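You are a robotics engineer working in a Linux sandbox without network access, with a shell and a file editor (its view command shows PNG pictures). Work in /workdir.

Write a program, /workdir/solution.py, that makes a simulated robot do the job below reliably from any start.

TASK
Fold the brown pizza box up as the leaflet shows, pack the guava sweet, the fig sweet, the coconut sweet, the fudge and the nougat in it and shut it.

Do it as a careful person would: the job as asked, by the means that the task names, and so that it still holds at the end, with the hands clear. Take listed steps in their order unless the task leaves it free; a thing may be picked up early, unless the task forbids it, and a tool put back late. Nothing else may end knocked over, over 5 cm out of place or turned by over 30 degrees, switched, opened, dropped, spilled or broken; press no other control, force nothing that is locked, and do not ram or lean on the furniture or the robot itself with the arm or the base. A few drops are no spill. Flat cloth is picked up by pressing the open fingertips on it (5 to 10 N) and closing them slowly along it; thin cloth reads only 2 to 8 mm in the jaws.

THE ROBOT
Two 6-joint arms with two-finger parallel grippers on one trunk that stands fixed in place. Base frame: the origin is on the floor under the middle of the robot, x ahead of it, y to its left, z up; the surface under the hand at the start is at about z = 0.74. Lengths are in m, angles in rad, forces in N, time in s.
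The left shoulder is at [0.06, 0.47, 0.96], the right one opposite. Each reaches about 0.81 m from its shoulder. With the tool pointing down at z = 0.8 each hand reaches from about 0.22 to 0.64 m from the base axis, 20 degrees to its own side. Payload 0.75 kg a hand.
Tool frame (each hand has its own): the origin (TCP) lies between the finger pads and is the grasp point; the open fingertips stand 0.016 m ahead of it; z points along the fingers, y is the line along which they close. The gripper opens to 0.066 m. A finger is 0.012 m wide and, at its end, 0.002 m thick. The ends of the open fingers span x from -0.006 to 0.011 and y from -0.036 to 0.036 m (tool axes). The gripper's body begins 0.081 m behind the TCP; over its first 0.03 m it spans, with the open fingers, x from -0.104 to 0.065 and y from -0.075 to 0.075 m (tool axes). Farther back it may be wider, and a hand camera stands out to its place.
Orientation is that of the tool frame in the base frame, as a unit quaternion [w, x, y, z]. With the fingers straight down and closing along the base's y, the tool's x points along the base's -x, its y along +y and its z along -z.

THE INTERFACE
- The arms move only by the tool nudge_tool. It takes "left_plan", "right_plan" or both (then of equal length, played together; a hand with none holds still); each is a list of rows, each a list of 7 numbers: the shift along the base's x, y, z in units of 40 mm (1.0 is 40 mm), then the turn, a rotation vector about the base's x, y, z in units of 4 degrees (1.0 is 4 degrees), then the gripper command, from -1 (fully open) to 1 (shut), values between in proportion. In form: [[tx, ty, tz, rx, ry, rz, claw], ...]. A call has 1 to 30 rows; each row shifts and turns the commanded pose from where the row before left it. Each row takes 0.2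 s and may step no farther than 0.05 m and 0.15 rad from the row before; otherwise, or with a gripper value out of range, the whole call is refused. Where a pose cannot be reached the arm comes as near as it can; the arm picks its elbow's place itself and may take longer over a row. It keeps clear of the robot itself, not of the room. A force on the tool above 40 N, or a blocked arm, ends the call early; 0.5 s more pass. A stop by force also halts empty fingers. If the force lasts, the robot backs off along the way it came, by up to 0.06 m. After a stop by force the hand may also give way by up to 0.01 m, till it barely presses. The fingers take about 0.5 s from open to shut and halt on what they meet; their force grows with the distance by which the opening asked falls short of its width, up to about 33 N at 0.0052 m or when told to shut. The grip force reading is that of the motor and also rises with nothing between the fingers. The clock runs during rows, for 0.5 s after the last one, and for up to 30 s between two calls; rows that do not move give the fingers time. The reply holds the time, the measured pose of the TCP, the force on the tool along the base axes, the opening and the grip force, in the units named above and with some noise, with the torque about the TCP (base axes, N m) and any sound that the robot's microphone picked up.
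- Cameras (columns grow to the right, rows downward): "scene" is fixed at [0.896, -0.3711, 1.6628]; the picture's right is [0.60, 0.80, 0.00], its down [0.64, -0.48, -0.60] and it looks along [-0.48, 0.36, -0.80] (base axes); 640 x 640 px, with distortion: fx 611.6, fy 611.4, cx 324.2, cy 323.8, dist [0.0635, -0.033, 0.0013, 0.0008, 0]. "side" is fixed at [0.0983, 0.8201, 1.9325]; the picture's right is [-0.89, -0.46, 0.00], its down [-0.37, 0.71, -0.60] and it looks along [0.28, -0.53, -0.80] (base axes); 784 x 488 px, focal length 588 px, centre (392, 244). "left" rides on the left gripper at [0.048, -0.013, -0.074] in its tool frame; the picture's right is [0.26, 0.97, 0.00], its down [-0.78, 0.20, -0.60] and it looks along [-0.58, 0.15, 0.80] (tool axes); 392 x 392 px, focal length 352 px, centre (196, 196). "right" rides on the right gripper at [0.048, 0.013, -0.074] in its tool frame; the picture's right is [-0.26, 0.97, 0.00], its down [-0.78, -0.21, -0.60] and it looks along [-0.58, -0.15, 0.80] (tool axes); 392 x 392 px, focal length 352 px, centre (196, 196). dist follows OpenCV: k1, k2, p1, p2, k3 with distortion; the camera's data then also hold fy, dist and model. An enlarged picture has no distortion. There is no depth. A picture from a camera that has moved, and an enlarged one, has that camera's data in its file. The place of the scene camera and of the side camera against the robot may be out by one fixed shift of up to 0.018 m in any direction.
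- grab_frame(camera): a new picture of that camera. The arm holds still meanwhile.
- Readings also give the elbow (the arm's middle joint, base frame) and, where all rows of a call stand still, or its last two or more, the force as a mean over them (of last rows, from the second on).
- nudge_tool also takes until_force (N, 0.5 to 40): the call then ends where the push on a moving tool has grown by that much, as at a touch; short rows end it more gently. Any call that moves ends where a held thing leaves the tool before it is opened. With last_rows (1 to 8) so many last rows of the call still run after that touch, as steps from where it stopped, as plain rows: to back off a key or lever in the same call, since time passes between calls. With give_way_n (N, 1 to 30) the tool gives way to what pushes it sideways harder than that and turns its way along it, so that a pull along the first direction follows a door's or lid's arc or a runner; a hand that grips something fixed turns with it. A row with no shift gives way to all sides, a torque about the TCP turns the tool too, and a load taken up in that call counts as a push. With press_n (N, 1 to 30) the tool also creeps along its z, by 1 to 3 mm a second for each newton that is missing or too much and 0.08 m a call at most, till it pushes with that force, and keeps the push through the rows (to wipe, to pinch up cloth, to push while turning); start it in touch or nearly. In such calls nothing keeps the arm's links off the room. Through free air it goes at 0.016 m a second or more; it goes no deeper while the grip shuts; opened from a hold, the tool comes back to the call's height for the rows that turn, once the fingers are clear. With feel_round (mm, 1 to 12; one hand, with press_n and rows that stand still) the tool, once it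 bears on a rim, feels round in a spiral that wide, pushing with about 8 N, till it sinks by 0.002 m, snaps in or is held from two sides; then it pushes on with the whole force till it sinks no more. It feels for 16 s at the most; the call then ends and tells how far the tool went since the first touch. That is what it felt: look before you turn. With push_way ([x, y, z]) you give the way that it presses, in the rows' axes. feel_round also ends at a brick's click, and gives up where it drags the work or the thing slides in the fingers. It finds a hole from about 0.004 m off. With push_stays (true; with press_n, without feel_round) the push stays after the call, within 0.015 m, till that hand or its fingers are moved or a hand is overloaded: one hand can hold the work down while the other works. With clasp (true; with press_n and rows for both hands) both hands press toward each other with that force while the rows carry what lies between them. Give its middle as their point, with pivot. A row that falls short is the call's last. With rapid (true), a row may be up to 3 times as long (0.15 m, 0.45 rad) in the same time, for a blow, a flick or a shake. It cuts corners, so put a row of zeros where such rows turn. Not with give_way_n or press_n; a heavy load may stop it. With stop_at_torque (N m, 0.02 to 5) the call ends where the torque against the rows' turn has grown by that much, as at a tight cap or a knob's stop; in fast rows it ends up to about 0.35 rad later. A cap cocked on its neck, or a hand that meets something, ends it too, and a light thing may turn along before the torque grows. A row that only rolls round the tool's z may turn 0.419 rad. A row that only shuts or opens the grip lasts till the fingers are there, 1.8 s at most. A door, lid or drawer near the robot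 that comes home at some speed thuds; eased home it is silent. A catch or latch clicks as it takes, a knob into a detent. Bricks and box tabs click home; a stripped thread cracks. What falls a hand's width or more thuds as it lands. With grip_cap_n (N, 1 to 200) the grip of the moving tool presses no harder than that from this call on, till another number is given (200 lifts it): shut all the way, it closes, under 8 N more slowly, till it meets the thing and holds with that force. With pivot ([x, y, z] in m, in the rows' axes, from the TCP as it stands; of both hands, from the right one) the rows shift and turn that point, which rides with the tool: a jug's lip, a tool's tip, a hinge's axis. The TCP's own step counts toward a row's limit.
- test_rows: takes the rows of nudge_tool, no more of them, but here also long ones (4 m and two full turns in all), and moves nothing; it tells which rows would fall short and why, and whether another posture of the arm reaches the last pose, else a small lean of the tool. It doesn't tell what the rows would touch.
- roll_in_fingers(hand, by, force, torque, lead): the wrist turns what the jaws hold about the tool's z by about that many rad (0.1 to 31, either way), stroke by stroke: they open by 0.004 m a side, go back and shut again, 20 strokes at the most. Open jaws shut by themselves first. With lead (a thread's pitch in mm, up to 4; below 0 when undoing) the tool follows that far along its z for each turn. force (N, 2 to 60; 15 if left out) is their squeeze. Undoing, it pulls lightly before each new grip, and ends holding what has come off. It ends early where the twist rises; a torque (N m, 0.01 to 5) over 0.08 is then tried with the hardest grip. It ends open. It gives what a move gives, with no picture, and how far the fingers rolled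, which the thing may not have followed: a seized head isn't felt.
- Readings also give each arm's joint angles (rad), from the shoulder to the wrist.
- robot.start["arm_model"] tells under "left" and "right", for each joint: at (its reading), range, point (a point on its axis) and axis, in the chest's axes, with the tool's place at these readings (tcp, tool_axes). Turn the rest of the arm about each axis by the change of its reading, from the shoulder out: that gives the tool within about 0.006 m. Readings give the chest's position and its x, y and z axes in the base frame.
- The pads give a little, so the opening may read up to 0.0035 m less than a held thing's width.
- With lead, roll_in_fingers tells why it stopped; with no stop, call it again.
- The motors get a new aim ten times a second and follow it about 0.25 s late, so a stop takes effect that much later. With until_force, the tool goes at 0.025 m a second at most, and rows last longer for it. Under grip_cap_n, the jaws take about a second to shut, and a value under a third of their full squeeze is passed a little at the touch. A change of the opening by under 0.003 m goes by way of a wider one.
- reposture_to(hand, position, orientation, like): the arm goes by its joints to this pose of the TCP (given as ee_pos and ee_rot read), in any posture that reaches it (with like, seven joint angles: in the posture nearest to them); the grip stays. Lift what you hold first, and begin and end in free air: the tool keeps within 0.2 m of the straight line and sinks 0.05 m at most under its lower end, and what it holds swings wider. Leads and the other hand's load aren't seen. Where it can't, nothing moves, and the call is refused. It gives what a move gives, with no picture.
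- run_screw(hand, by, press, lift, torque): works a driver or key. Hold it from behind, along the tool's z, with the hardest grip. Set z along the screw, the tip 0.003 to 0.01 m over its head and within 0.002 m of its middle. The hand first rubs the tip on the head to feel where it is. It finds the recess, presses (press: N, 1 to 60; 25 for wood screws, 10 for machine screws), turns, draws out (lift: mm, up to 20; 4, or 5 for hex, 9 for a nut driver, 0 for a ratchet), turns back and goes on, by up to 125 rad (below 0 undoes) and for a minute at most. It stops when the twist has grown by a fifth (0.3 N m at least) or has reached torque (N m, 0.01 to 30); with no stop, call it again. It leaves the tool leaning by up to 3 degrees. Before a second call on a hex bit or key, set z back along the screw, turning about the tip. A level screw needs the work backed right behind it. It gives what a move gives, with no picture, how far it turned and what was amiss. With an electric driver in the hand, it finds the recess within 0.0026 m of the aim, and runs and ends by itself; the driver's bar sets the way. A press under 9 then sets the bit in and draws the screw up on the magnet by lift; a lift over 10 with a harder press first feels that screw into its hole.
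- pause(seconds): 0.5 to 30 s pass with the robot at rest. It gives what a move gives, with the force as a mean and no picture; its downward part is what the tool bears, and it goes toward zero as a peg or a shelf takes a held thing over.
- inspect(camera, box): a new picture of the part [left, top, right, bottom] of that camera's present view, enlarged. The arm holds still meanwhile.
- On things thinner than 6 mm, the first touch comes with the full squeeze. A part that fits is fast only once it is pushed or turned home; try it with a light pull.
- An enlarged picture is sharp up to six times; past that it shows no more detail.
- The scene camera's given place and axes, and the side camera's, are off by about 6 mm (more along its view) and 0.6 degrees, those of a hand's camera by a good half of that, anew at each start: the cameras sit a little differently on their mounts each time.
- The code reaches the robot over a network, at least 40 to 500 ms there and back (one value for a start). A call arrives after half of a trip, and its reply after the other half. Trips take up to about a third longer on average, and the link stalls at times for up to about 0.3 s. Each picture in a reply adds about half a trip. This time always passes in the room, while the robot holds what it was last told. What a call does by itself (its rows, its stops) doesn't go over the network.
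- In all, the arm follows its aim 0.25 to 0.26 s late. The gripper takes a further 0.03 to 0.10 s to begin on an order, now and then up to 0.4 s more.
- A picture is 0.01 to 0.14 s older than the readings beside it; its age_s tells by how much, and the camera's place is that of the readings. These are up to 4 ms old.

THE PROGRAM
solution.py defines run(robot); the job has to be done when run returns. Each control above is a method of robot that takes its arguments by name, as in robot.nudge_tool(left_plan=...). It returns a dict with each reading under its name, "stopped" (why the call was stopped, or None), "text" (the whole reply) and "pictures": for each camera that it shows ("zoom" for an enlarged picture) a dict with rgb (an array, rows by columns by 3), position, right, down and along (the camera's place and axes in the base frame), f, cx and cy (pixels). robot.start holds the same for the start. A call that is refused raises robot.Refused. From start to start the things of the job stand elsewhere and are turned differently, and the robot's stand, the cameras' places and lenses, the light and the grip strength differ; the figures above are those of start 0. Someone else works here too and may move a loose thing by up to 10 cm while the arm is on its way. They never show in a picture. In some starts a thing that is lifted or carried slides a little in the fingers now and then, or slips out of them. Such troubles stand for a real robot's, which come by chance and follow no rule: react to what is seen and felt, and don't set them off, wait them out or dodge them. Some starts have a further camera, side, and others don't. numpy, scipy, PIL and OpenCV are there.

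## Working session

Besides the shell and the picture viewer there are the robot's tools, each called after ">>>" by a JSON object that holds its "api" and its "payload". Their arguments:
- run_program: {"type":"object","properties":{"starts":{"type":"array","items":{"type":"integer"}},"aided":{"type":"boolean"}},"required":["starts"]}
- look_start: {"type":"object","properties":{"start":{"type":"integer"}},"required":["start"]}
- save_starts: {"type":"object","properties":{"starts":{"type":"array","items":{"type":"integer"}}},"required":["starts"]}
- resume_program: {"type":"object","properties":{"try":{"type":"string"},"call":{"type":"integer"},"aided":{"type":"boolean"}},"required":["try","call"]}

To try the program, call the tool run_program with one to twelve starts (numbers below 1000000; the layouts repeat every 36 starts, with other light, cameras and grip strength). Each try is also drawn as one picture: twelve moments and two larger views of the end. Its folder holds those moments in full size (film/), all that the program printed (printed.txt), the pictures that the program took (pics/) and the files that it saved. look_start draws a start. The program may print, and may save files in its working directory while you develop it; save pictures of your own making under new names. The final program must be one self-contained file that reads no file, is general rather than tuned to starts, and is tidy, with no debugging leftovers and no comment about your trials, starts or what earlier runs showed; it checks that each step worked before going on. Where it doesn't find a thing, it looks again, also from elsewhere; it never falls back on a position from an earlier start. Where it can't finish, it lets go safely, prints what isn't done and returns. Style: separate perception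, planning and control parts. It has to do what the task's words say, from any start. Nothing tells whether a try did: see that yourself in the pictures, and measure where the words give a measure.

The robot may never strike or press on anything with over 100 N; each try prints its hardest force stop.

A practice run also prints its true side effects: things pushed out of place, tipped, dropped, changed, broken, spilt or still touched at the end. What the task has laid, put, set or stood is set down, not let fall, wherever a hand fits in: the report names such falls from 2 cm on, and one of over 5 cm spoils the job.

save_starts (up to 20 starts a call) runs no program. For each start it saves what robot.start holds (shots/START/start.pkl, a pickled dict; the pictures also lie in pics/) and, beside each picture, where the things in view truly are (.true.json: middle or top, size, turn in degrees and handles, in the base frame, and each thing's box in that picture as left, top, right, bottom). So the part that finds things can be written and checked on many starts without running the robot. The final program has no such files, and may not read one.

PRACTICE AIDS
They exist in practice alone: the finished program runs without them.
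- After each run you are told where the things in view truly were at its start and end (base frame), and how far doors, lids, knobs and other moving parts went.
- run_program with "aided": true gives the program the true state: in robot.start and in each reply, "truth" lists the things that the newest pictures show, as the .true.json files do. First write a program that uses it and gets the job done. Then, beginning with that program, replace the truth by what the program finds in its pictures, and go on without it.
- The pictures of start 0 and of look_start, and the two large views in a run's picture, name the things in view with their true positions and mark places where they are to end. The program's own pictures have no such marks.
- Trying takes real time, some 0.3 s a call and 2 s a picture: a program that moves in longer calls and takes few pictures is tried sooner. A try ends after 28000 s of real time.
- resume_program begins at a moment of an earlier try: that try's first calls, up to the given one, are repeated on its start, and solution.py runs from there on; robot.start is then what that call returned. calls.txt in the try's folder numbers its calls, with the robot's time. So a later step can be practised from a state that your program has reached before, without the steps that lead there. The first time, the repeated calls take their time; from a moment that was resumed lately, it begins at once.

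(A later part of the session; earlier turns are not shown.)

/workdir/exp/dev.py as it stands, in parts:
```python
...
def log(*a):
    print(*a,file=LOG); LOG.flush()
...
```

```bash
cd /workdir; cat > lg.sh <<'EOF'
#!/bin/bash
d=$(ls -d /workdir/runs/${1}* | tail -1)
sed -e "s/'//g; s/left /L/g; s/right /R/g; s/front /f/g; s/back /b/g; s/  */ /g" $d/log.txt | cut -c1-${2:-200}
EOF
chmod +x lg.sh; ./lg.sh 015
```

```text
hold Rtips [-64.3 26.4 4.1] [-24.3 26.5 4. ] grip 0.0 F [-6.2 -6.4 30.7]
 pre-lift moved 0.1 -3.1 0.2 agree 133/155 | #72 t125 [382. 47. 741.] -180.0 {Lfear: -10.8, Lside: 84.0, Lbear: -10.7} F [-1.9 2.7 -1.5] [ 6. 5. 28.4] gap 66.0 40.0
 loaded Ltips [139.3 -24.7 0.9] [ 73.5 -26.5 5.9] grip 0.5 F [12.5 -8.3 7.4]
 at 10 Ltips [129.8 -23.7 12.8] [ 64.2 -26.6 18.8] grip 0.0 F [-1.1 0.9 -3.3]
 #74 t128 [382. 47. 741.] -180.0 {Lfear: -10.8, Lside: 84.0, Lbear: -10.7} F [ 1.1 -0.9 -3.3] [ 4. 2.9 29.5] gap 66.0 40.0
 at 20 Ltips [127.3 -23.4 20.6] [ 61.7 -26. 26.8] grip 0.0 F [ 0.5 -0.6 -4.6]
 #75 t130 [382. 47. 741.] -180.0 {Lfear: -10.8, Lside: 84.0, Lbear: -10.7} F [-0.5 0.6 -4.6] [ 5.5 5.4 28.9] gap 66.0 40.0
 at 30 Ltips [125.1 -23.9 27.7] [ 59.5 -26.2 33.8] grip 0.0 F [ 0.4 0.2 -5.4]
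 #76 t131 [382. 47. 741.] -180.0 {Lfear: -10.8, Lside: 84.0, Lbear: -10.7} F [-0.4 -0.2 -5.4] [ 4.7 4.8 28.3] gap 66.0 40.0
 at 50 Ltips [119.5 -22. 39.6] [ 53.8 -24.2 45.4] grip 0.0 F [ 0.3 0.4 -3.9]
 #77 t133 [382. 47. 741.] -180.0 {Lfear: -10.8, Lside: 84.0, Lbear: -10.7} F [-0.3 -0.4 -3.9] [ 4. 4.4 27.6] gap 66.0 40.0
 at 80 Ltips [ 95.5 -22.9 44.6] [ 29.8 -25. 50.5] grip 0.1 F [ 3.6 -4.6 2.1]
 #78 t135 [382. 47. 741.] -180.0 {Lfear: -10.8, Lside: 84.0, Lbear: -10.7} F [-3.7 4.5 2.1] [ 3.7 4.1 27.6] gap 66.0 40.0
 at 120 Ltips [ 68.1 -25.6 36.7] [ 2.3 -27.5 42.3] grip 0.1 F [ 4.3 -4.7 0.6]
 #79 t137 [382. 47. 741.] -180.0 {Lfear: -10.8, Lside: 84.0, Lbear: -10.7} F [-4.4 4.6 0.6] [ 4. 3.8 27.6] gap 66.0 40.0
 at 145 Ltips [ 58.2 -28.6 21.4] [ -7.6 -30.3 26.6] grip 0.1 F [ 1.1 0.2 -1.5]
 #80 t140 [382. 47. 741.] -180.0 {Lfear: -10.7, Lside: 84.0, Lbear: -10.7} F [-1.1 -0.2 -1.5] [ 2.8 4.5 26.8] gap 66.0 40.0
AFTER Rside try 0 moved 1.1 0.9 0.3 agree 115/163 | #84 t144 [382. 47. 741.] -180.0 {Lfear: -10.7, Lside: 84.0, Lbear: -10.7} F [-0.2 -0.5 -0.7] [ 2.5 2.9 27.7] gap 66.0 40.0
 pre-lift moved -1.1 -1.5 -0.3 agree 139/155 | #89 t151 [382. 47. 741.] -180.0 {Lfear: -10.7, Lside: 84.0, Lbear: -10.7} F [-0.8 1.5 -1.9] [ 2.4 3.9 28. ] gap 66.0 40.0
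 loaded Ltips [139.6 -24.8 0.8] [ 73.8 -26.8 5.7] grip 0.1 F [10.4 -5.7 4.1]
 at 10 Ltips [130.2 -23.6 12.5] [ 64.5 -26.8 17.8] grip 0.0 F [ 0.2 1. -3.6]
 #91 t154 [382. 47. 741.] -180.0 {Lfear: -10.7, Lside: 84.0, Lbear: -10.7} F [-0.2 -1. -3.6] [ 2.1 0.7 28.8] gap 66.0 40.0
 at 20 Ltips [127.3 -23.6 20.7] [ 61.6 -26.9 26.3] grip 0.0 F [-0.5 0.8 -4.8]
 #92 t156 [382. 47. 741.] -180.0 {Lfear: -10.7, Lside: 84.0, Lbear: -10.7} F [ 0.5 -0.8 -4.8] [ 1. 2.5 28.2] gap 66.0 40.0
 at 30 Ltips [125.3 -24.5 27. ] [ 59.6 -27.5 32.3] grip 0.1 F [ 0.1 -0. -4.4]
 #93 t157 [382. 47. 741.] -180.0 {Lfear: -10.7, Lside: 84.0, Lbear: -10.7} F [-0.1 0. -4.4] [ 2.1 2. 27. ] gap 66.0 40.0
 at 50 Ltips [119.5 -23.6 38.7] [ 53.8 -25.8 44.2] grip 0.0 F [ 0.5 0.9 -4.6]
 #94 t159 [382. 47. 741.] -180.0 {Lfear: -10.7, Lside: 84.0, Lbear: -10.7} F [-0.5 -0.9 -4.6] [ 1.8 2.2 28. ] gap 66.0 40.0
 at 80 Ltips [ 95.3 -24. 43.8] [ 29.5 -26.3 49.1] grip 0.1 F [ 3.7 -4.7 1.8]
 #95 t161 [382. 47. 741.] -180.0 {Lfear: -10.7, Lside: 84.0, Lbear: -10.7} F [-3.8 4.6 1.8] [ 2.1 2. 28.3] gap 66.0 40.0
 at 120 Ltips [ 66.9 -27.1 36.6] [ 1.2 -29.4 42.1] grip 0.0 F [ 5.1 -5.1 1.5]
 #96 t163 [382. 47. 741.] -180.0 {Lfear: -10.7, Lside: 84.0, Lbear: -10.7} F [-5.2 5. 1.5] [ 2.5 2.6 27.3] gap 66.0 40.0
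 at 145 Ltips [ 59.1 -30.1 21.9] [ -6.7 -32.2 26.9] grip 0.1 F [ 2.4 -3.8 -0.8]
 #97 t166 [382. 46. 741.] -180.0 {Lfear: -10.7, Lside: 84.0, Lbear: -10.7} F [-2.5 3.8 -0.8] [ 1.5 1.7 28.5] gap 66.0 40.0
AFTER Rside try 1 moved 0.2 2.2 0.1 agree 122/163 | #101 t170 [382. 46. 741.] -180.0 {Lfear: -10.7, Lside: 84.0, Lbear: -10.7} F [ 0.8 -1.4 -0.2] [ 1.8 2.2 27.5] gap 66.0 40.0
 pre-lift moved -0.1 -2.1 -0.1 agree 133/155 | #105 t176 [382. 46. 741.] -180.0 {Lfear: -10.7, Lside: 84.0, Lbear: -10.7} F [ 0.5 -0.9 -1.8] [ 1.6 2.1 29.1] gap 66.0 40.0
 loaded Ltips [139.3 -26.3 0.8] [ 73.5 -28.5 5.7] grip 0.3 F [11.4 -6.1 4.2]
 at 10 Ltips [138.8 -26.2 5.3] [ 73. -27.7 10.5] grip 0.0 F [ 7.2 0.9 -7.2]
 #107 t179 [382. 46. 741.] -180.0 {Lfear: -10.7, Rside: 5.7, Lside: 84.0, Lbear: -10.7} F [-7.2 -1. -7.2] [ 2.1 2.8 26.9] gap 66.0 40.0
 at 20 Ltips [126.8 -25.3 20.7] [ 61.1 -27.9 26.5] grip 0.1 F [ 1.2 -0.1 -4.2]
 #108 t180 [382. 46. 741.] -180.0 {Lfear: -10.7, Lside: 84.0, Lbear: -10.7} F [-1.2 0.1 -4.2] [ 0.9 0.9 28.9] gap 66.0 40.0
 at 30 Ltips [124.7 -25.4 27.6] [ 59. -27.8 33.4] grip 0.1 F [ 0.2 -0.8 -4.5]
 #109 t182 [382. 46. 741.] -180.0 {Lfear: -10.7, Lside: 84.0, Lbear: -10.7} F [-0.2 0.8 -4.5] [ 0.9 1.5 28.4] gap 66.0 40.0
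 at 50 Ltips [118.9 -23.3 39.7] [ 53.2 -25.4 45.3] grip 0.1 F [ 0.9 -1.1 -4.4]
 #110 t183 [382. 46. 741.] -180.0 {Lfear: -10.7, Lside: 84.0, Lbear: -10.7} F [-0.9 1.1 -4.4] [ 1.3 2.3 28.4] gap 66.0 40.0
 at 80 Ltips [ 94.9 -24.7 44.9] [ 29.2 -27.1 50.6] grip 0.0 F [ 3.7 -4.3 1.4]
 #111 t186 [382. 46. 741.] -180.0 {Lfear: -10.7, Lside: 84.0, Lbear: -10.7} F [-3.8 4.2 1.4] [ 1.6 1.6 27. ] gap 66.0 40.0
 at 120 Ltips [ 66.8 -27.5 37.1] [ 1. -29.8 42.7] grip 0.1 F [ 5.1 -3.6 1. ]
 #112 t188 [382. 46. 741.] -180.0 {Lfear: -10.7, Lside: 84.0, Lbear: -10.7} F [-5.2 3.5 1. ] [ 1. 1.4 28. ] gap 66.0 40.0
 at 145 Ltips [ 57.8 -30.9 21.4] [ -8. -32.9 26.6] grip 0.1 F [ 0.4 -0.3 -0.5]
 #113 t191 [382. 46. 741.] -180.0 {Lfear: -10.7, Lside: 84.0, Lbear: -10.7} F [-0.4 0.3 -0.5] [ 1.7 1.5 28.3] gap 66.0 40.0
AFTER Rside try 2 moved 0.1 3.0 0.0 agree 131/165 | #117 t195 [382. 46. 741.] -180.0 {Lfear: -10.7, Lside: 84.0, Lbear: -10.7} F [-1.7 0.1 -1.3] [ 0.5 0.9 27.4] gap 66.0 40.0
MARK sides 119
hold Ltips [ 57.4 185. 4.4] [ 17.4 185.6 4.1] grip 0.1 F [-4.7 10.2 25.6]
 pre-lift moved -0.6 3.2 -0.2 agree 83/116 | #125 t214 [382. 47. 742.] -180.0 {Lfear: -10.7, Lside: 84.0, Lbear: -10.6} F [ 8.2 -15.6 24.4] [-3.8 -1.9 0.2] gap 40.0 65.8
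 loaded Rtips [-126.5 243.2 0.6] [-61.5 246.9 11.3] grip 1.0 F [-14.4 -2.4 -1.1]
 at 10 Rtips [-118.9 241.9 3.7] [-54.1 245.9 15.5] grip 0.8 F [-8.8 -1.8 -0.5]
 #127 t217 [382. 47. 742.] 180.0 {Lfear: -10.7, Lside: 84.0, Lbear: -10.6} F [ 8. -13.8 26.5] [ 8.8 1.9 -0.5] gap 40.0 65.9
 at 20 Rtips [-112.7 241.2 4.1] [-48.2 245. 16.9] grip 0.0 F [-7.3 -4.2 -3.6]
 #128 t218 [382. 47. 742.] 180.0 {Lfear: -10.7, Lside: 84.0, Lbear: -10.6} F [ 7.6 -14.3 24.1] [ 7.3 4.3 -3.6] gap 40.0 65.8
 at 30 Rtips [-109.3 241.6 9. ] [-44.9 245.4 21.9] grip 0.0 F [-8.3 -2.9 -3.6]
 #129 t219 [382. 47. 742.] 180.0 {Lfear: -10.7, Lside: 84.0, Lbear: -10.6} F [ 6.8 -15.1 23.8] [ 8.3 3. -3.6] gap 40.0 65.8
 at 50 Rtips [-110.8 242.2 26.6] [-46.1 245.8 38. ] grip 0.0 F [-8.3 -3.6 -2. ]
 #130 t221 [382. 47. 742.] 180.0 {Lfear: -10.7, Lside: 84.0, Lbear: -10.6} F [ 7.6 -13.6 24.5] [ 8.3 3.7 -2. ] gap 40.0 65.8
 at 80 Rtips [-90.2 241.2 28.7] [-25.5 245. 40.3] grip 0.1 F [-7.9 -2.7 -2.2]
 #131 t223 [382. 47. 742.] 180.0 {Lfear: -10.7, Lside: 84.0, Lbear: -10.6} F [ 5.9 -12.8 24.4] [ 7.9 2.8 -2.2] gap 40.0 65.8
 at 120 Rtips [-62.2 243.3 18.9] [ 2.2 247.2 31.7] grip 0.0 F [-6.6 -2.9 -3. ]
 #132 t226 [382. 47. 742.] 180.0 {Lfear: -10.7, Lside: 83.9, Lbear: -10.6} F [ 5.5 -12.7 25. ] [ 6.6 3. -3. ] gap 40.0 65.8
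 at 170 Rtips [-51.6 245.8 3.4] [ 11.6 249.3 15.5] grip 0.1 F [-0.2 0.8 11.5]
 #133 t229 [382. 47. 742.] 180.0 {Lfear: -10.7, Lside: 83.9, Lbear: -10.6} F [ 5.8 -13.5 23.1] [ 0.2 -0.8 11.5] gap 40.0 64.4
AFTER Llid wing try 0 moved 1.0 -1.6 0.1 agree 123/153 | #137 t234 [382. 47. 742.] 180.0 {Lfear: -10.7, Lside: 83.9, Lbear: -10.6} F [ 4.5 -9.3 23.5] [-1.4 -0.7 -0.7] gap 40.1 65.8
 pre-lift moved -1.2 1.4 -0.3 agree 84/120 | #140 t238 [382. 47. 742.] 180.0 {Lfear: -10.7, Lside: 83.9, Lbear: -10.6} F [ 4. -9.8 24.3] [-4.7 -1.8 0. ] gap 40.1 65.8
 loaded Rtips [-125.9 244.7 0.5] [-60.9 248. 11.4] grip 0.9 F [-17.7 -3.3 -1.3]
 at 10 Rtips [-118.9 242.5 3.5] [-54.2 246.5 15.6] grip 0.4 F [-8.3 -1.6 -1.5]
 #142 t241 [382. 47. 742.] 180.0 {Lfear: -10.7, Lside: 83.9, Lbear: -10.6} F [ 2. -7.2 25.5] [ 8.3 1.7 -1.5] gap 40.1 65.9
 at 20 Rtips [-111.7 241.6 3.7] [-47.3 245.7 16.5] grip 0.1 F [-8. -3.8 -3.7]
 #143 t242 [382. 47. 742.] 180.0 {Lfear: -10.7, Lside: 83.9, Lbear: -10.6} F [ 3.7 -7.1 25.2] [ 8. 3.9 -3.7] gap 40.1 65.8
 at 30 Rtips [-108.9 241.8 8.6] [-44.5 245.8 21.7] grip 0.0 F [-7.9 -3.2 -2.7]
 #144 t243 [382. 47. 742.] 180.0 {Lfear: -10.7, Lside: 83.9, Lbear: -10.6} F [ 3.1 -7.6 24.4] [ 7.9 3.3 -2.7] gap 40.1 65.8
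 at 50 Rtips [-109.4 242. 25.7] [-44.7 245.9 37.3] grip 0.1 F [-8.2 -3.6 -2.3]
 #145 t245 [382. 47. 742.] 180.0 {Lfear: -10.7, Lside: 83.9, Lbear: -10.6} F [ 3.5 -7.7 24.1] [ 8.2 3.7 -2.3] gap 40.1 65.8
 at 80 Rtips [-89.2 242.1 28.7] [-24.5 245.5 40.6] grip 0.0 F [-8.1 -3. -3.1]
 #146 t247 [382. 48. 742.] 180.0 {Lfear: -10.7, Lside: 83.9, Lbear: -10.6} F [ 4. -7.4 24.8] [ 8.1 3.1 -3.1] gap 40.1 65.8
 at 120 Rtips [-62.6 243.2 19.4] [ 1.8 246.9 32.4] grip 0.1 F [-5.5 -3. -3.1]
 #147 t250 [382. 48. 742.] 180.0 {Lfear: -10.7, Lside: 83.9, Lbear: -10.6} F [ 3. -6.6 24.9] [ 5.5 3. -3.1] gap 40.1 65.8
 at 170 Rtips [-49.7 246.8 3.5] [ 12.9 249.8 15.7] grip 0.1 F [ 1.2 1.1 12.8]
 #148 t253 [382. 48. 742.] 180.0 {Lfear: -10.7, Lside: 83.9, Lbear: -10.6} F [ 3.5 -8.2 22.7] [-1.2 -1.1 12.8] gap 40.1 63.8
AFTER Llid wing try 1 moved 1.4 -1.9 0.0 agree 121/152 | #152 t257 [382. 48. 742.] 180.0 {Lfear: -10.7, Lside: 83.9, Lbear: -10.6} F [ 2.5 -6. 24.8] [ 3.9 2.1 -0.4] gap 40.1 65.8
 pre-lift moved -0.9 0.9 -0.1 agree 80/119 | #155 t262 [382. 48. 742.] 180.0 {Lfear: -10.7, Lside: 83.9, Lbear: -10.6} F [ 2.1 -6. 25. ] [-3. -1.1 -0.6] gap 40.1 65.8
 loaded Rtips [-126.3 244.2 0.8] [-61.3 248. 11.6] grip 0.5 F [-9.3 0.2 -2. ]
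 at 10 Rtips [-119. 242.2 3.7] [-54.4 246.6 15.8] grip 0.6 F [-8.3 -1.2 -1.2]
 #157 t265 [382. 48. 742.] 180.0 {Lfear: -10.7, Lside: 83.9, Lbear: -10.6} F [ 2.1 -5.5 24.7] [ 8.3 1.3 -1.2] gap 40.1 65.9
 at 20 Rtips [-113.8 241.6 3.6] [-49.4 246.3 16.4] grip 0.1 F [-7.8 -3.2 -3.4]
 #158 t266 [382. 48. 742.] 180.0 {Lfear: -10.7, Lside: 83.9, Lbear: -10.6} F [ 0.9 -5.5 24.6] [ 7.8 3.3 -3.4] gap 40.1 65.8
 at 30 Rtips [-109.7 242.1 9.5] [-45.4 246.6 22.6] grip 0.0 F [-7.3 -3.4 -4.1]
 #159 t267 [382. 48. 742.] 180.0 {Lfear: -10.7, Lside: 83.9, Lbear: -10.6} F [ 1.4 -5.9 25.5] [ 7.3 3.5 -4.1] gap 40.1 65.8
 at 50 Rtips [-110.8 242.8 26.9] [-46.1 246.9 38.3] grip 0.1 F [-7.9 -3.3 -1.9]
 #160 t269 [382. 48. 742.] 180.0 {Lfear: -10.7, Lside: 83.9, Lbear: -10.6} F [ 1.4 -5.4 24.5] [ 7.9 3.4 -1.9] gap 40.1 65.8
 at 80 Rtips [-89.4 240.7 29.2] [-24.8 244.7 40.8] grip 0.0 F [-7.3 -3.1 -2.6]
 #161 t271 [382. 48. 742.] 180.0 {Lfear: -10.7, Lside: 83.9, Lbear: -10.6} F [ 2.4 -5. 25.7] [ 7.3 3.2 -2.6] gap 40.1 65.8
 at 120 Rtips [-63.2 243.2 19.2] [ 1.2 247.4 32. ] grip 0.0 F [-6.7 -3.1 -2.7]
 #162 t274 [382. 48. 742.] 180.0 {Lfear: -10.7, Lside: 83.9, Lbear: -10.6} F [ 2.5 -5.3 25.3] [ 6.7 3.1 -2.7] gap 40.1 65.8
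 at 170 Rtips [-51.4 246.4 3.5] [ 11.5 249.9 15.4] grip 0.1 F [ 3.1 2.3 11.2]
 #163 t277 [382. 48. 742.] 180.0 {Lfear: -10.7, Lside: 83.9, Lbear: -10.6} F [ 2.7 -6.6 24. ] [-3.1 -2.3 11.2] gap 40.1 64.1
AFTER Llid wing try 2 moved 0.8 -1.5 0.1 agree 112/147 | #167 t281 [382. 48. 742.] 180.0 {Lfear: -10.7, Lside: 83.9, Lbear: -10.6} F [ 1.6 -3.8 25.5] [ 0.4 -0.4 0. ] gap 40.1 65.8
MISS L0.04963417244645011 [ 413.4 -135.9 824. ]
MISS L0.12405212830030925 [ 413.4 -135.9 805.3]
MISS L0.13563781522995602 [ 413.4 -135.9 786.7]
MISS L0.1486475077285008 [ 413.4 -135.9 768. ]
MISS L0.1631714819979351 [ 413.4 -135.9 749.4]
MISS L0.1639955199919576 [ 413.4 -135.9 748.4]
MISS L0.16482430499798106 [ 413.4 -135.9 747.4]
MISS L0.16565785537607108 [ 413.4 -135.9 746.4]
MISS L0.16649618890124626 [ 413.4 -135.9 745.4]
MISS L0.16733932270678178 [ 413.4 -135.9 744.4]
hold Ltips [ 5.5 149.8 139.7] [-34.5 150.8 138. ] grip 0.0 F [ 4.1 -5. 4.8]
 pre-lift moved -0.5 -2.3 0.2 agree 135/154 | #176 t300 [383. 48. 741.] 180.0 {Lfear: -10.7, Lside: 83.9, Lbear: -10.6} F [-7.5 11.3 2.6] [-1.9 -1. -1. ] gap 40.0 65.8
 loaded Rtips [ 54.9 243.4 4.7] [120. 243. 3.7] grip 0.1 F [5.8 2.3 6.2]
 at 10 Rtips [ 51.3 244.4 11.3] [117. 243. 9.6] grip 0.0 F [ 0.2 -0.6 -4.1]
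 #178 t303 [395. 53. 742.] -179.0 {Lfear: -10.7, Lside: 83.6, Lbear: -10.6} F [-7.3 11.2 3.8] [-0.2 0.6 -4.1] gap 40.0 65.8
 at 20 Rtips [ 50.4 245.2 17. ] [116.2 244. 15.6] grip 0.1 F [ 1.8 0.7 -4.7]
 #179 t305 [395. 53. 742.] -179.0 {Lfear: -10.7, Lside: 83.6, Lbear: -10.6} F [-6.1 9.8 3.4] [-1.8 -0.7 -4.7] gap 40.0 65.8
 at 30 Rtips [ 47.9 246.2 23. ] [113.7 244.9 21.6] grip 0.1 F [ 1.5 1. -3.4]
 #180 t306 [395. 53. 742.] -179.0 {Lfear: -10.7, Lside: 83.6, Lbear: -10.6} F [-6.8 9.9 3.2] [-1.5 -1. -3.4] gap 40.0 65.8
 at 50 Rtips [ 43.8 245.8 31.9] [109.6 244.7 30.8] grip 0.1 F [ 1.7 1.7 -5.1]
 #181 t308 [395. 53. 742.] -179.0 {Lfear: -10.7, Lside: 83.6, Lbear: -10.6} F [-6.5 10.8 3.8] [-1.7 -1.7 -5.1] gap 40.0 65.8
 at 80 Rtips [ 23.7 246.3 33.9] [ 89.5 245.1 33.2] grip 0.1 F [5. 3.1 0.8]
 #182 t310 [395. 53. 742.] -179.0 {Lfear: -10.7, Lside: 83.6, Lbear: -10.6} F [-7.2 9.9 3.9] [-5. -3.2 0.8] gap 40.0 65.8
 at 120 Rtips [ 1.3 249.4 28. ] [ 67.1 248.4 26.9] grip 0.1 F [5.4 2.4 1.3]
 #183 t312 [395. 53. 742.] -179.0 {Lfear: -10.7, Lside: 83.6, Lbear: -10.6} F [-6.6 9.6 4.8] [-5.4 -2.5 1.3] gap 40.0 65.8
 at 170 Rtips [ -6.6 249.5 4.1] [ 58.9 249. 4.4] grip 0.1 F [-3.2 -0.5 4.1]
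 #184 t316 [395. 54. 742.] -179.0 {Lfear: -10.7, Lside: 83.6, Lbear: -10.6} F [-6.3 9.2 3.4] [3.2 0.5 4.1] gap 40.0 65.5
AFTER Rlid wing try 0 moved -12.1 -5.4 1.3 agree 194/264 | #188 t320 [395. 54. 742.] -179.0 {Lfear: -10.7, Lside: 83.6, Lbear: -10.6} F [-6.3 9.1 3.9] [-0.3 -0.2 -0.3] gap 40.0 65.8
 pre-lift moved -0.6 -1.9 -0.0 agree 139/156 | #192 t326 [395. 55. 742.] -179.0 {Lfear: -10.7, Lside: 83.6, Lbear: -10.6} F [-6.3 9.7 3.7] [-0.6 -1.8 -0.1] gap 40.0 65.8
 loaded Rtips [ 55.6 245.9 4.3] [121. 244. 3.5] grip 0.0 F [5.9 1.1 6.6]
 at 10 Rtips [ 50.5 246.6 11.8] [116.2 243.9 10.1] grip 0.0 F [ 0.3 -0.4 -3.2]
 #194 t329 [404. 59. 742.] -178.0 {Lfear: -10.7, Lside: 83.4, Lbear: -10.6} F [-6.1 8.5 4.5] [-0.3 0.4 -3.2] gap 40.0 65.8
 at 20 Rtips [ 49.6 246.9 18.4] [115.3 244.2 16.5] grip 0.1 F [ 1.5 0.2 -4.7]
 #195 t330 [404. 59. 742.] -178.0 {Lfear: -10.7, Lside: 83.4, Lbear: -10.6} F [-5.8 8.5 4. ] [-1.5 -0.3 -4.7] gap 40.0 65.8
 at 30 Rtips [ 48.1 248.6 24. ] [113.8 246.2 22.6] grip 0.1 F [ 2.1 1. -3.7]
 #196 t332 [404. 59. 742.] -178.0 {Lfear: -10.7, Lside: 83.4, Lbear: -10.6} F [-6.4 8.7 3.9] [-2.1 -1.1 -3.7] gap 40.0 65.8
 at 50 Rtips [ 44.1 248. 31.8] [109.9 245.7 30.7] grip 0.2 F [ 2.1 0.2 -4.5]
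 #197 t333 [404. 59. 742.] -178.0 {Lfear: -10.7, Lside: 83.4, Lbear: -10.6} F [-5.7 9.8 4.1] [-2.1 -0.3 -4.5] gap 40.0 65.8
 at 80 Rtips [ 22.8 248.2 35. ] [ 88.6 245.8 33.9] grip 0.1 F [5.5 3.1 1.5]
 #198 t335 [404. 59. 742.] -178.0 {Lfear: -10.7, Lside: 83.4, Lbear: -10.6} F [-7.1 9.1 4. ] [-5.4 -3.3 1.5] gap 40.0 65.8
 at 120 Rtips [ 1.9 250.5 28.3] [ 67.7 248.3 27.3] grip 0.2 F [5.7 2.7 2.9]
 #199 t338 [404. 59. 742.] -178.0 {Lfear: -10.7, Lside: 83.4, Lbear: -10.6} F [-6.2 9.5 3.9] [-5.6 -2.9 2.9] gap 40.0 65.8
 at 170 Rtips [ -6.3 251.4 3.8] [ 59.2 249.3 4.1] grip 0.1 F [-1.8 -0.3 4.5]
 #200 t341 [404. 59. 742.] -177.0 {Lfear: -10.7, Lside: 83.4, Lbear: -10.6} F [-6.9 8.4 4.1] [1.8 0.4 4.5] gap 40.0 65.5
AFTER Rlid wing try 1 moved -8.9 -3.1 1.6 agree 205/260 | #204 t346 [404. 59. 742.] -177.0 {Lfear: -10.7, Lside: 83.4, Lbear: -10.6} F [-6.1 7.7 4.3] [ 0.9 2.6 -0.3] gap 40.0 65.8
 pre-lift moved 0.0 -0.9 0.1 agree 142/157 | #209 t353 [404. 59. 742.] -177.0 {Lfear: -10.7, Lside: 83.4, Lbear: -10.6} F [-6.2 7.9 4.9] [-1. 0.1 -0.6] gap 40.0 65.8
 loaded Rtips [ 55.2 248.4 4.3] [120.3 244.4 3.4] grip 0.1 F [5.4 1.8 6.9]
 at 10 Rtips [ 50.4 248.4 12.6] [116. 244. 10.8] grip 0.0 F [-0.3 -1.3 -3.9]
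 #211 t356 [412. 62. 742.] -176.0 {Lfear: -10.7, Lside: 83.3, Lbear: -10.6} F [-6. 9.1 4.3] [ 0.2 1.3 -3.9] gap 40.0 65.8
 at 20 Rtips [ 49.5 249.3 18.8] [115.1 244.9 17. ] grip 0.1 F [ 0.9 -0.2 -3.3]
 #212 t358 [412. 62. 742.] -176.0 {Lfear: -10.7, Lside: 83.3, Lbear: -10.6} F [-5.5 8.2 4.2] [-0.9 0.1 -3.3] gap 40.0 65.8
 at 30 Rtips [ 48.5 251.1 23.9] [114.2 246.7 22.4] grip 0.2 F [ 1. 1.1 -4.4]
 #213 t359 [412. 62. 742.] -176.0 {Lfear: -10.7, Lside: 83.3, Lbear: -10.6} F [-6.4 8.7 3.9] [-0.9 -1.2 -4.4] gap 40.0 65.8
 at 50 Rtips [ 45.1 250.5 31.9] [110.8 246.3 31.1] grip 0.0 F [ 2.3 0.7 -2.9]
 #214 t361 [412. 62. 742.] -176.0 {Lfear: -10.7, Lside: 83.3, Lbear: -10.6} F [-7.1 9.4 4. ] [-2.3 -0.8 -2.9] gap 40.0 65.8
 at 80 Rtips [ 24.1 250. 35. ] [ 89.7 245.3 34.1] grip 0.1 F [5.5 2.8 1.5]
 #215 t363 [412. 62. 742.] -176.0 {Lfear: -10.7, Lside: 83.3, Lbear: -10.6} F [-5.6 8.9 4.1] [-5.3 -3.1 1.5] gap 40.0 65.8
 at 120 Rtips [ 1.2 253. 29.7] [ 66.8 248.6 28.6] grip 0.1 F [5.6 3.4 1.2]
 #216 t365 [412. 62. 742.] -176.0 {Lfear: -10.7, Lside: 83.3, Lbear: -10.6} F [-6.4 8.3 3.4] [-5.4 -3.7 1.2] gap 40.0 65.8
 at 170 Rtips [ -5.9 253.6 3.8] [ 59.4 249.7 4.1] grip 0.0 F [1.3 2. 4. ]
 #217 t369 [413. 62. 742.] -176.0 {Lfear: -10.7, Lside: 83.3, Lbear: -10.6} F [-6.2 8.2 4. ] [-1.2 -2.1 4. ] gap 40.0 65.4
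AFTER Rlid wing try 2 moved -8.5 -1.7 1.3 agree 197/261 | #221 t373 [413. 63. 742.] -176.0 {Lfear: -10.7, Lside: 83.3, Lbear: -10.6} F [-6.6 8.9 3.9] [-1.2 1.7 -1.4] gap 40.0 65.8
MISS L0.16733932270677934 [ 413.4 -135.9 744.4]
MISS L0.1673393227067823 [ 413.4 -135.9 744.4]
MISS L0.16733932270678123 [ 413.4 -135.9 744.4]
MISS L0.16733932270678203 [ 413.4 -135.9 744.4]
MISS L0.1673393227067807 [ 413.4 -135.9 744.4]
MISS L0.15136690979753614 [ 413.4 -135.9 764.4]
MISS L0.13716412291836033 [ 413.4 -135.9 784.4]
MISS L0.12460833583897311 [ 413.4 -135.9 804.4]
MISS L0.04783805243867069 [ 413.4 -135.9 824.4]
MISS L0.09775790277238522 [ 413.4 -135.9 824.4]
MISS L0.09212062837596222 [ 424.1 -134.3 824. ]
MISS L0.12566131688420376 [ 424.1 -134.3 805.3]
MISS L0.1370143603132998 [ 424.1 -134.3 786.7]
MISS L0.14968526392301623 [ 424.1 -134.3 768. ]
MISS L0.1637722348222919 [ 424.1 -134.3 749.4]
MISS L0.16457050347565874 [ 424.1 -134.3 748.4]
MISS L0.1653733212787131 [ 424.1 -134.3 747.4]
MISS L0.16618071394572648 [ 424.1 -134.3 746.4]
MISS L0.1669927069039096 [ 424.1 -134.3 745.4]
MISS L0.16780932523751907 [ 424.1 -134.3 744.4]
hold Ltips [ 37.9 163. 122.2] [ -2. 163.8 120.4] grip 0.1 F [0.8 0.3 2.8]
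 pre-lift moved -1.5 -1.2 -0.3 agree 48/61 | #228 t391 [413. 63. 742.] -176.0 {Lfear: -10.7, Lside: 83.3, Lbear: -10.6} F [-2.1 3.3 2.7] [-2.2 -0.2 -0.5] gap 40.0 65.8
 loaded Rtips [ 1.1 361.3 0.2] [ 1.1 299.6 23.2] grip 0.9 F [5.3 2.5 2.6]
 at 10 Rtips [ 2.9 358.7 6.9] [ 3.1 297.1 30.2] grip 0.0 F [ 1. 0.7 -4. ]
 #230 t394 [412. 70. 742.] -176.0 {Lfear: -10.7, Lside: 83.3, Lbear: -10.6} F [-2.3 3.3 2.1] [-0.9 -0.8 -4. ] gap 40.0 65.8
 at 20 Rtips [ 2.8 357.2 13. ] [ 3. 295.7 36.3] grip 0.0 F [ 1.4 0.5 -3.4]
 #231 t395 [412. 70. 742.] -176.0 {Lfear: -10.7, Lside: 83.3, Lbear: -10.6} F [-1.9 3.2 1.7] [-1.4 -0.6 -3.4] gap 40.0 65.8
 at 30 Rtips [ 2.6 355. 18.8] [ 3. 293.5 42.1] grip 0.1 F [ 1.2 0.1 -4.5]
 #232 t396 [412. 70. 742.] -176.0 {Lfear: -10.7, Lside: 83.3, Lbear: -10.6} F [-2.7 3.9 2.4] [-1.2 -0.2 -4.5] gap 40.0 65.8
 at 50 Rtips [ 1.7 350.8 29.2] [ 2. 289.2 52.5] grip 0.2 F [ 1.2 0.4 -3.8]
 #233 t398 [412. 70. 742.] -176.0 {Lfear: -10.7, Lside: 83.3, Lbear: -10.6} F [-1.5 2.9 1.4] [-1.2 -0.5 -3.8] gap 40.0 65.8
 at 80 Rtips [ 1.4 329.6 32.1] [ 1.6 268. 55.2] grip 0.1 F [6. 2.2 0.9]
 #234 t400 [412. 70. 742.] -176.0 {Lfear: -10.7, Lside: 83.3, Lbear: -10.6} F [-2.4 4.2 2.1] [-5.8 -2.7 0.9] gap 40.0 65.8
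 at 120 Rtips [ 3.5 307.3 25.7] [ 3.9 245.7 48.8] grip 0.0 F [5.9 2.7 1. ]
 #235 t403 [412. 70. 742.] -176.0 {Lfear: -10.7, Lside: 83.3, Lbear: -10.6} F [-1.2 3.1 2. ] [-5.7 -3.2 1. ] gap 40.0 65.8
 at 170 Rtips [ 6.3 298.8 2.6] [ 6.1 237.5 24.8] grip 0.0 F [ 1.2 -0.6 4.2]
 #236 t406 [412. 70. 742.] -176.0 {Lfear: -10.7, Lside: 83.3, Lbear: -10.6} F [-2.8 3.7 1.4] [-1.2 0.5 4.2] gap 40.0 65.2
AFTER lid flap try 0 moved 0.8 0.7 -0.2 agree 66/110 | #240 t411 [412. 70. 742.] -176.0 {Lfear: -10.7, Lside: 83.3, Lbear: -10.6} F [-3. 3.8 1. ] [ 0. 0.7 -1.1] gap 40.0 65.8
 pre-lift moved -1.1 -8.2 -0.1 agree 44/60 | #244 t416 [412. 70. 742.] -176.0 {Lfear: -10.7, Lside: 83.3, Lbear: -10.6} F [-3.2 5.1 0.8] [ 0. -0.5 -1.9] gap 40.0 65.8
 loaded Rtips [ 0.8 361.4 0.2] [ 1. 299.7 23.2] grip 0.7 F [5.5 4. 3.7]
 at 10 Rtips [ 0.1 357.5 7.8] [ 1.1 296. 31.3] grip 0.1 F [-0.9 0.6 -4.2]
 #246 t420 [412. 77. 742.] -176.0 {Lfear: -10.7, Lside: 83.3, Lbear: -10.6} F [-2. 4.1 1.4] [ 0.9 -0.5 -4.2] gap 40.0 65.8
 at 20 Rtips [ 0.6 355.5 14.7] [ 1.4 294.1 38.2] grip 0.0 F [-0.8 0.3 -4.3]
 #247 t421 [412. 77. 742.] -176.0 {Lfear: -10.7, Lside: 83.3, Lbear: -10.6} F [-3.1 4.2 2.3] [ 0.8 -0.2 -4.3] gap 40.0 65.8
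 at 30 Rtips [ 3.2 353.8 19.7] [ 3.7 292.2 42.8] grip 0.0 F [ 1.4 0.7 -4.2]
 #248 t422 [412. 77. 742.] -176.0 {Lfear: -10.7, Lside: 83.3, Lbear: -10.6} F [-2.4 4.1 2. ] [-1.3 -0.8 -4.2] gap 40.0 65.8
 at 50 Rtips [ 0.7 350.5 29.2] [ 1.2 288.9 52.2] grip 0.0 F [ 2.2 0.6 -4.1]
 #249 t424 [412. 77. 742.] -176.0 {Lfear: -10.7, Lside: 83.3, Lbear: -10.6} F [-2. 3.1 1.3] [-2.1 -0.8 -4.1] gap 40.0 65.8
 at 80 Rtips [ 0.8 329.1 33.3] [ 1.3 267.5 56.5] grip 0.0 F [5.8 2.4 0.7]
 #250 t426 [412. 77. 742.] -176.0 {Lfear: -10.7, Lside: 83.3, Lbear: -10.6} F [-1.9 3.4 1.6] [-5.6 -2.8 0.7] gap 40.0 65.8
 at 120 Rtips [ 4.2 307.5 25.7] [ 4.9 245.9 48.7] grip 0.1 F [6.6 2.3 2. ]
 #251 t429 [412. 77. 742.] -176.0 {Lfear: -10.7, Lside: 83.3, Lbear: -10.6} F [-3.2 4. 2. ] [-6.4 -2.8 2. ] gap 40.0 65.8
 at 170 Rtips [ 6.4 298.3 2.9] [ 6.6 236.8 25.3] grip 0.1 F [5.4 2.1 3.6]
 #252 t432 [412. 78. 742.] -176.0 {Lfear: -10.7, Lside: 83.3, Lbear: -10.6} F [-1.7 4.4 2.2] [-5.2 -2.5 3.6] gap 40.0 65.5
AFTER lid flap try 1 moved 0.9 0.7 -0.1 agree 73/110 | #256 t437 [412. 77. 742.] -176.0 {Lfear: -10.7, Lside: 83.3, Lbear: -10.6} F [-3.3 4.4 1.4] [ 0.2 -0.5 -0.8] gap 40.0 65.8
 pre-lift moved -1.0 -7.9 0.0 agree 46/60 | #259 t441 [412. 77. 742.] -176.0 {Lfear: -10.7, Lside: 83.3, Lbear: -10.6} F [-2.9 4.3 1.2] [ 1.8 -0.8 -0.8] gap 40.0 65.8
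 loaded Rtips [ 1.2 360.9 0.1] [ 1.5 299.2 23.1] grip 0.7 F [5. 2.4 1.1]
 at 10 Rtips [ 1.1 357.7 8.7] [ 1.8 296.1 31.8] grip 0.1 F [ 0.9 0.9 -3.6]
 #261 t444 [411. 85. 742.] -177.0 {Lfear: -10.7, Lside: 83.3, Lbear: -10.6} F [-4.2 3.1 2. ] [-0.8 -1. -3.6] gap 40.0 65.8
 at 20 Rtips [ 0.8 356.2 15.5] [ 1.5 294.6 38.6] grip 0.1 F [-1.3 0.2 -4. ]
 #262 t446 [411. 85. 742.] -177.0 {Lfear: -10.7, Lside: 83.3, Lbear: -10.6} F [-3. 3.4 1.5] [ 1.3 -0.1 -4. ] gap 40.0 65.8
 at 30 Rtips [ 2. 354.1 20.3] [ 2.6 292.4 43.4] grip 0.1 F [ 0.1 0.4 -4.2]
 #263 t447 [411. 85. 742.] -177.0 {Lfear: -10.7, Lside: 83.3, Lbear: -10.6} F [-3.3 4.3 2.3] [-0.1 -0.4 -4.2] gap 40.0 65.8
 at 50 Rtips [ 1.2 349.6 29.8] [ 1.8 288. 52.8] grip 0.2 F [ 1.2 0.1 -3.1]
 #264 t449 [411. 85. 742.] -177.0 {Lfear: -10.7, Lside: 83.3, Lbear: -10.6} F [-3.3 4.1 0.8] [-1.2 -0.2 -3.1] gap 40.0 65.8
 at 80 Rtips [ 2.6 329.1 34.2] [ 3.1 267.5 57.3] grip 0.0 F [5.7 2. 3.3]
 #265 t451 [411. 85. 742.] -177.0 {Lfear: -10.7, Lside: 83.3, Lbear: -10.6} F [-2.2 4.9 0.5] [-5.5 -2.4 3.3] gap 40.0 65.8
 at 120 Rtips [ 4.5 306.9 26.5] [ 5.2 245.3 49.5] grip 0.0 F [5.8 1.9 2. ]
 #266 t453 [411. 85. 742.] -177.0 {Lfear: -10.7, Lside: 83.3, Lbear: -10.6} F [-2.6 3.7 1.4] [-5.6 -2.3 2. ] gap 40.0 65.8
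 at 170 Rtips [ 5.9 298. 2.8] [ 6.3 236.5 25. ] grip 0.2 F [ 1.6 -0.4 1.4]
 #267 t457 [412. 85. 742.] -176.0 {Lfear: -10.7, Lside: 83.3, Lbear: -10.6} F [-2.2 3.3 1.8] [-1.6 0.3 1.4] gap 40.0 65.4
AFTER lid flap try 2 moved 0.8 -0.1 -0.0 agree 68/109 | #271 t461 [412. 85. 742.] -176.0 {Lfear: -10.7, Lside: 83.3, Lbear: -10.6} F [-2.8 3.8 0.6] [ 2.6 0.1 -0.3] gap 40.0 65.8
MISS L0.1678093252375208 [ 424.1 -134.3 744.4]
MISS L0.16780932523751932 [ 424.1 -134.3 744.4]
MISS L0.16780932523752087 [ 424.1 -134.3 744.4]
MISS L0.16780932523752035 [ 424.1 -134.3 744.4]
MISS L0.16780932523751974 [ 424.1 -134.3 744.4]
MISS L0.15232633683352972 [ 424.1 -134.3 764.4]
MISS L0.13850459059365341 [ 424.1 -134.3 784.4]
MISS L0.12620824270314657 [ 424.1 -134.3 804.4]
MISS L0.04131613500487423 [ 424.1 -134.3 824.4]
end #274 t469 [412. 85. 742.] -176.0 {Lfear: -10.7, Lside: 83.3, Lbear: -10.6} F [ 2.8 -3.6 1.2] [2.6 1.6 0.1] gap 40.0 65.8
MARK lid 274
```

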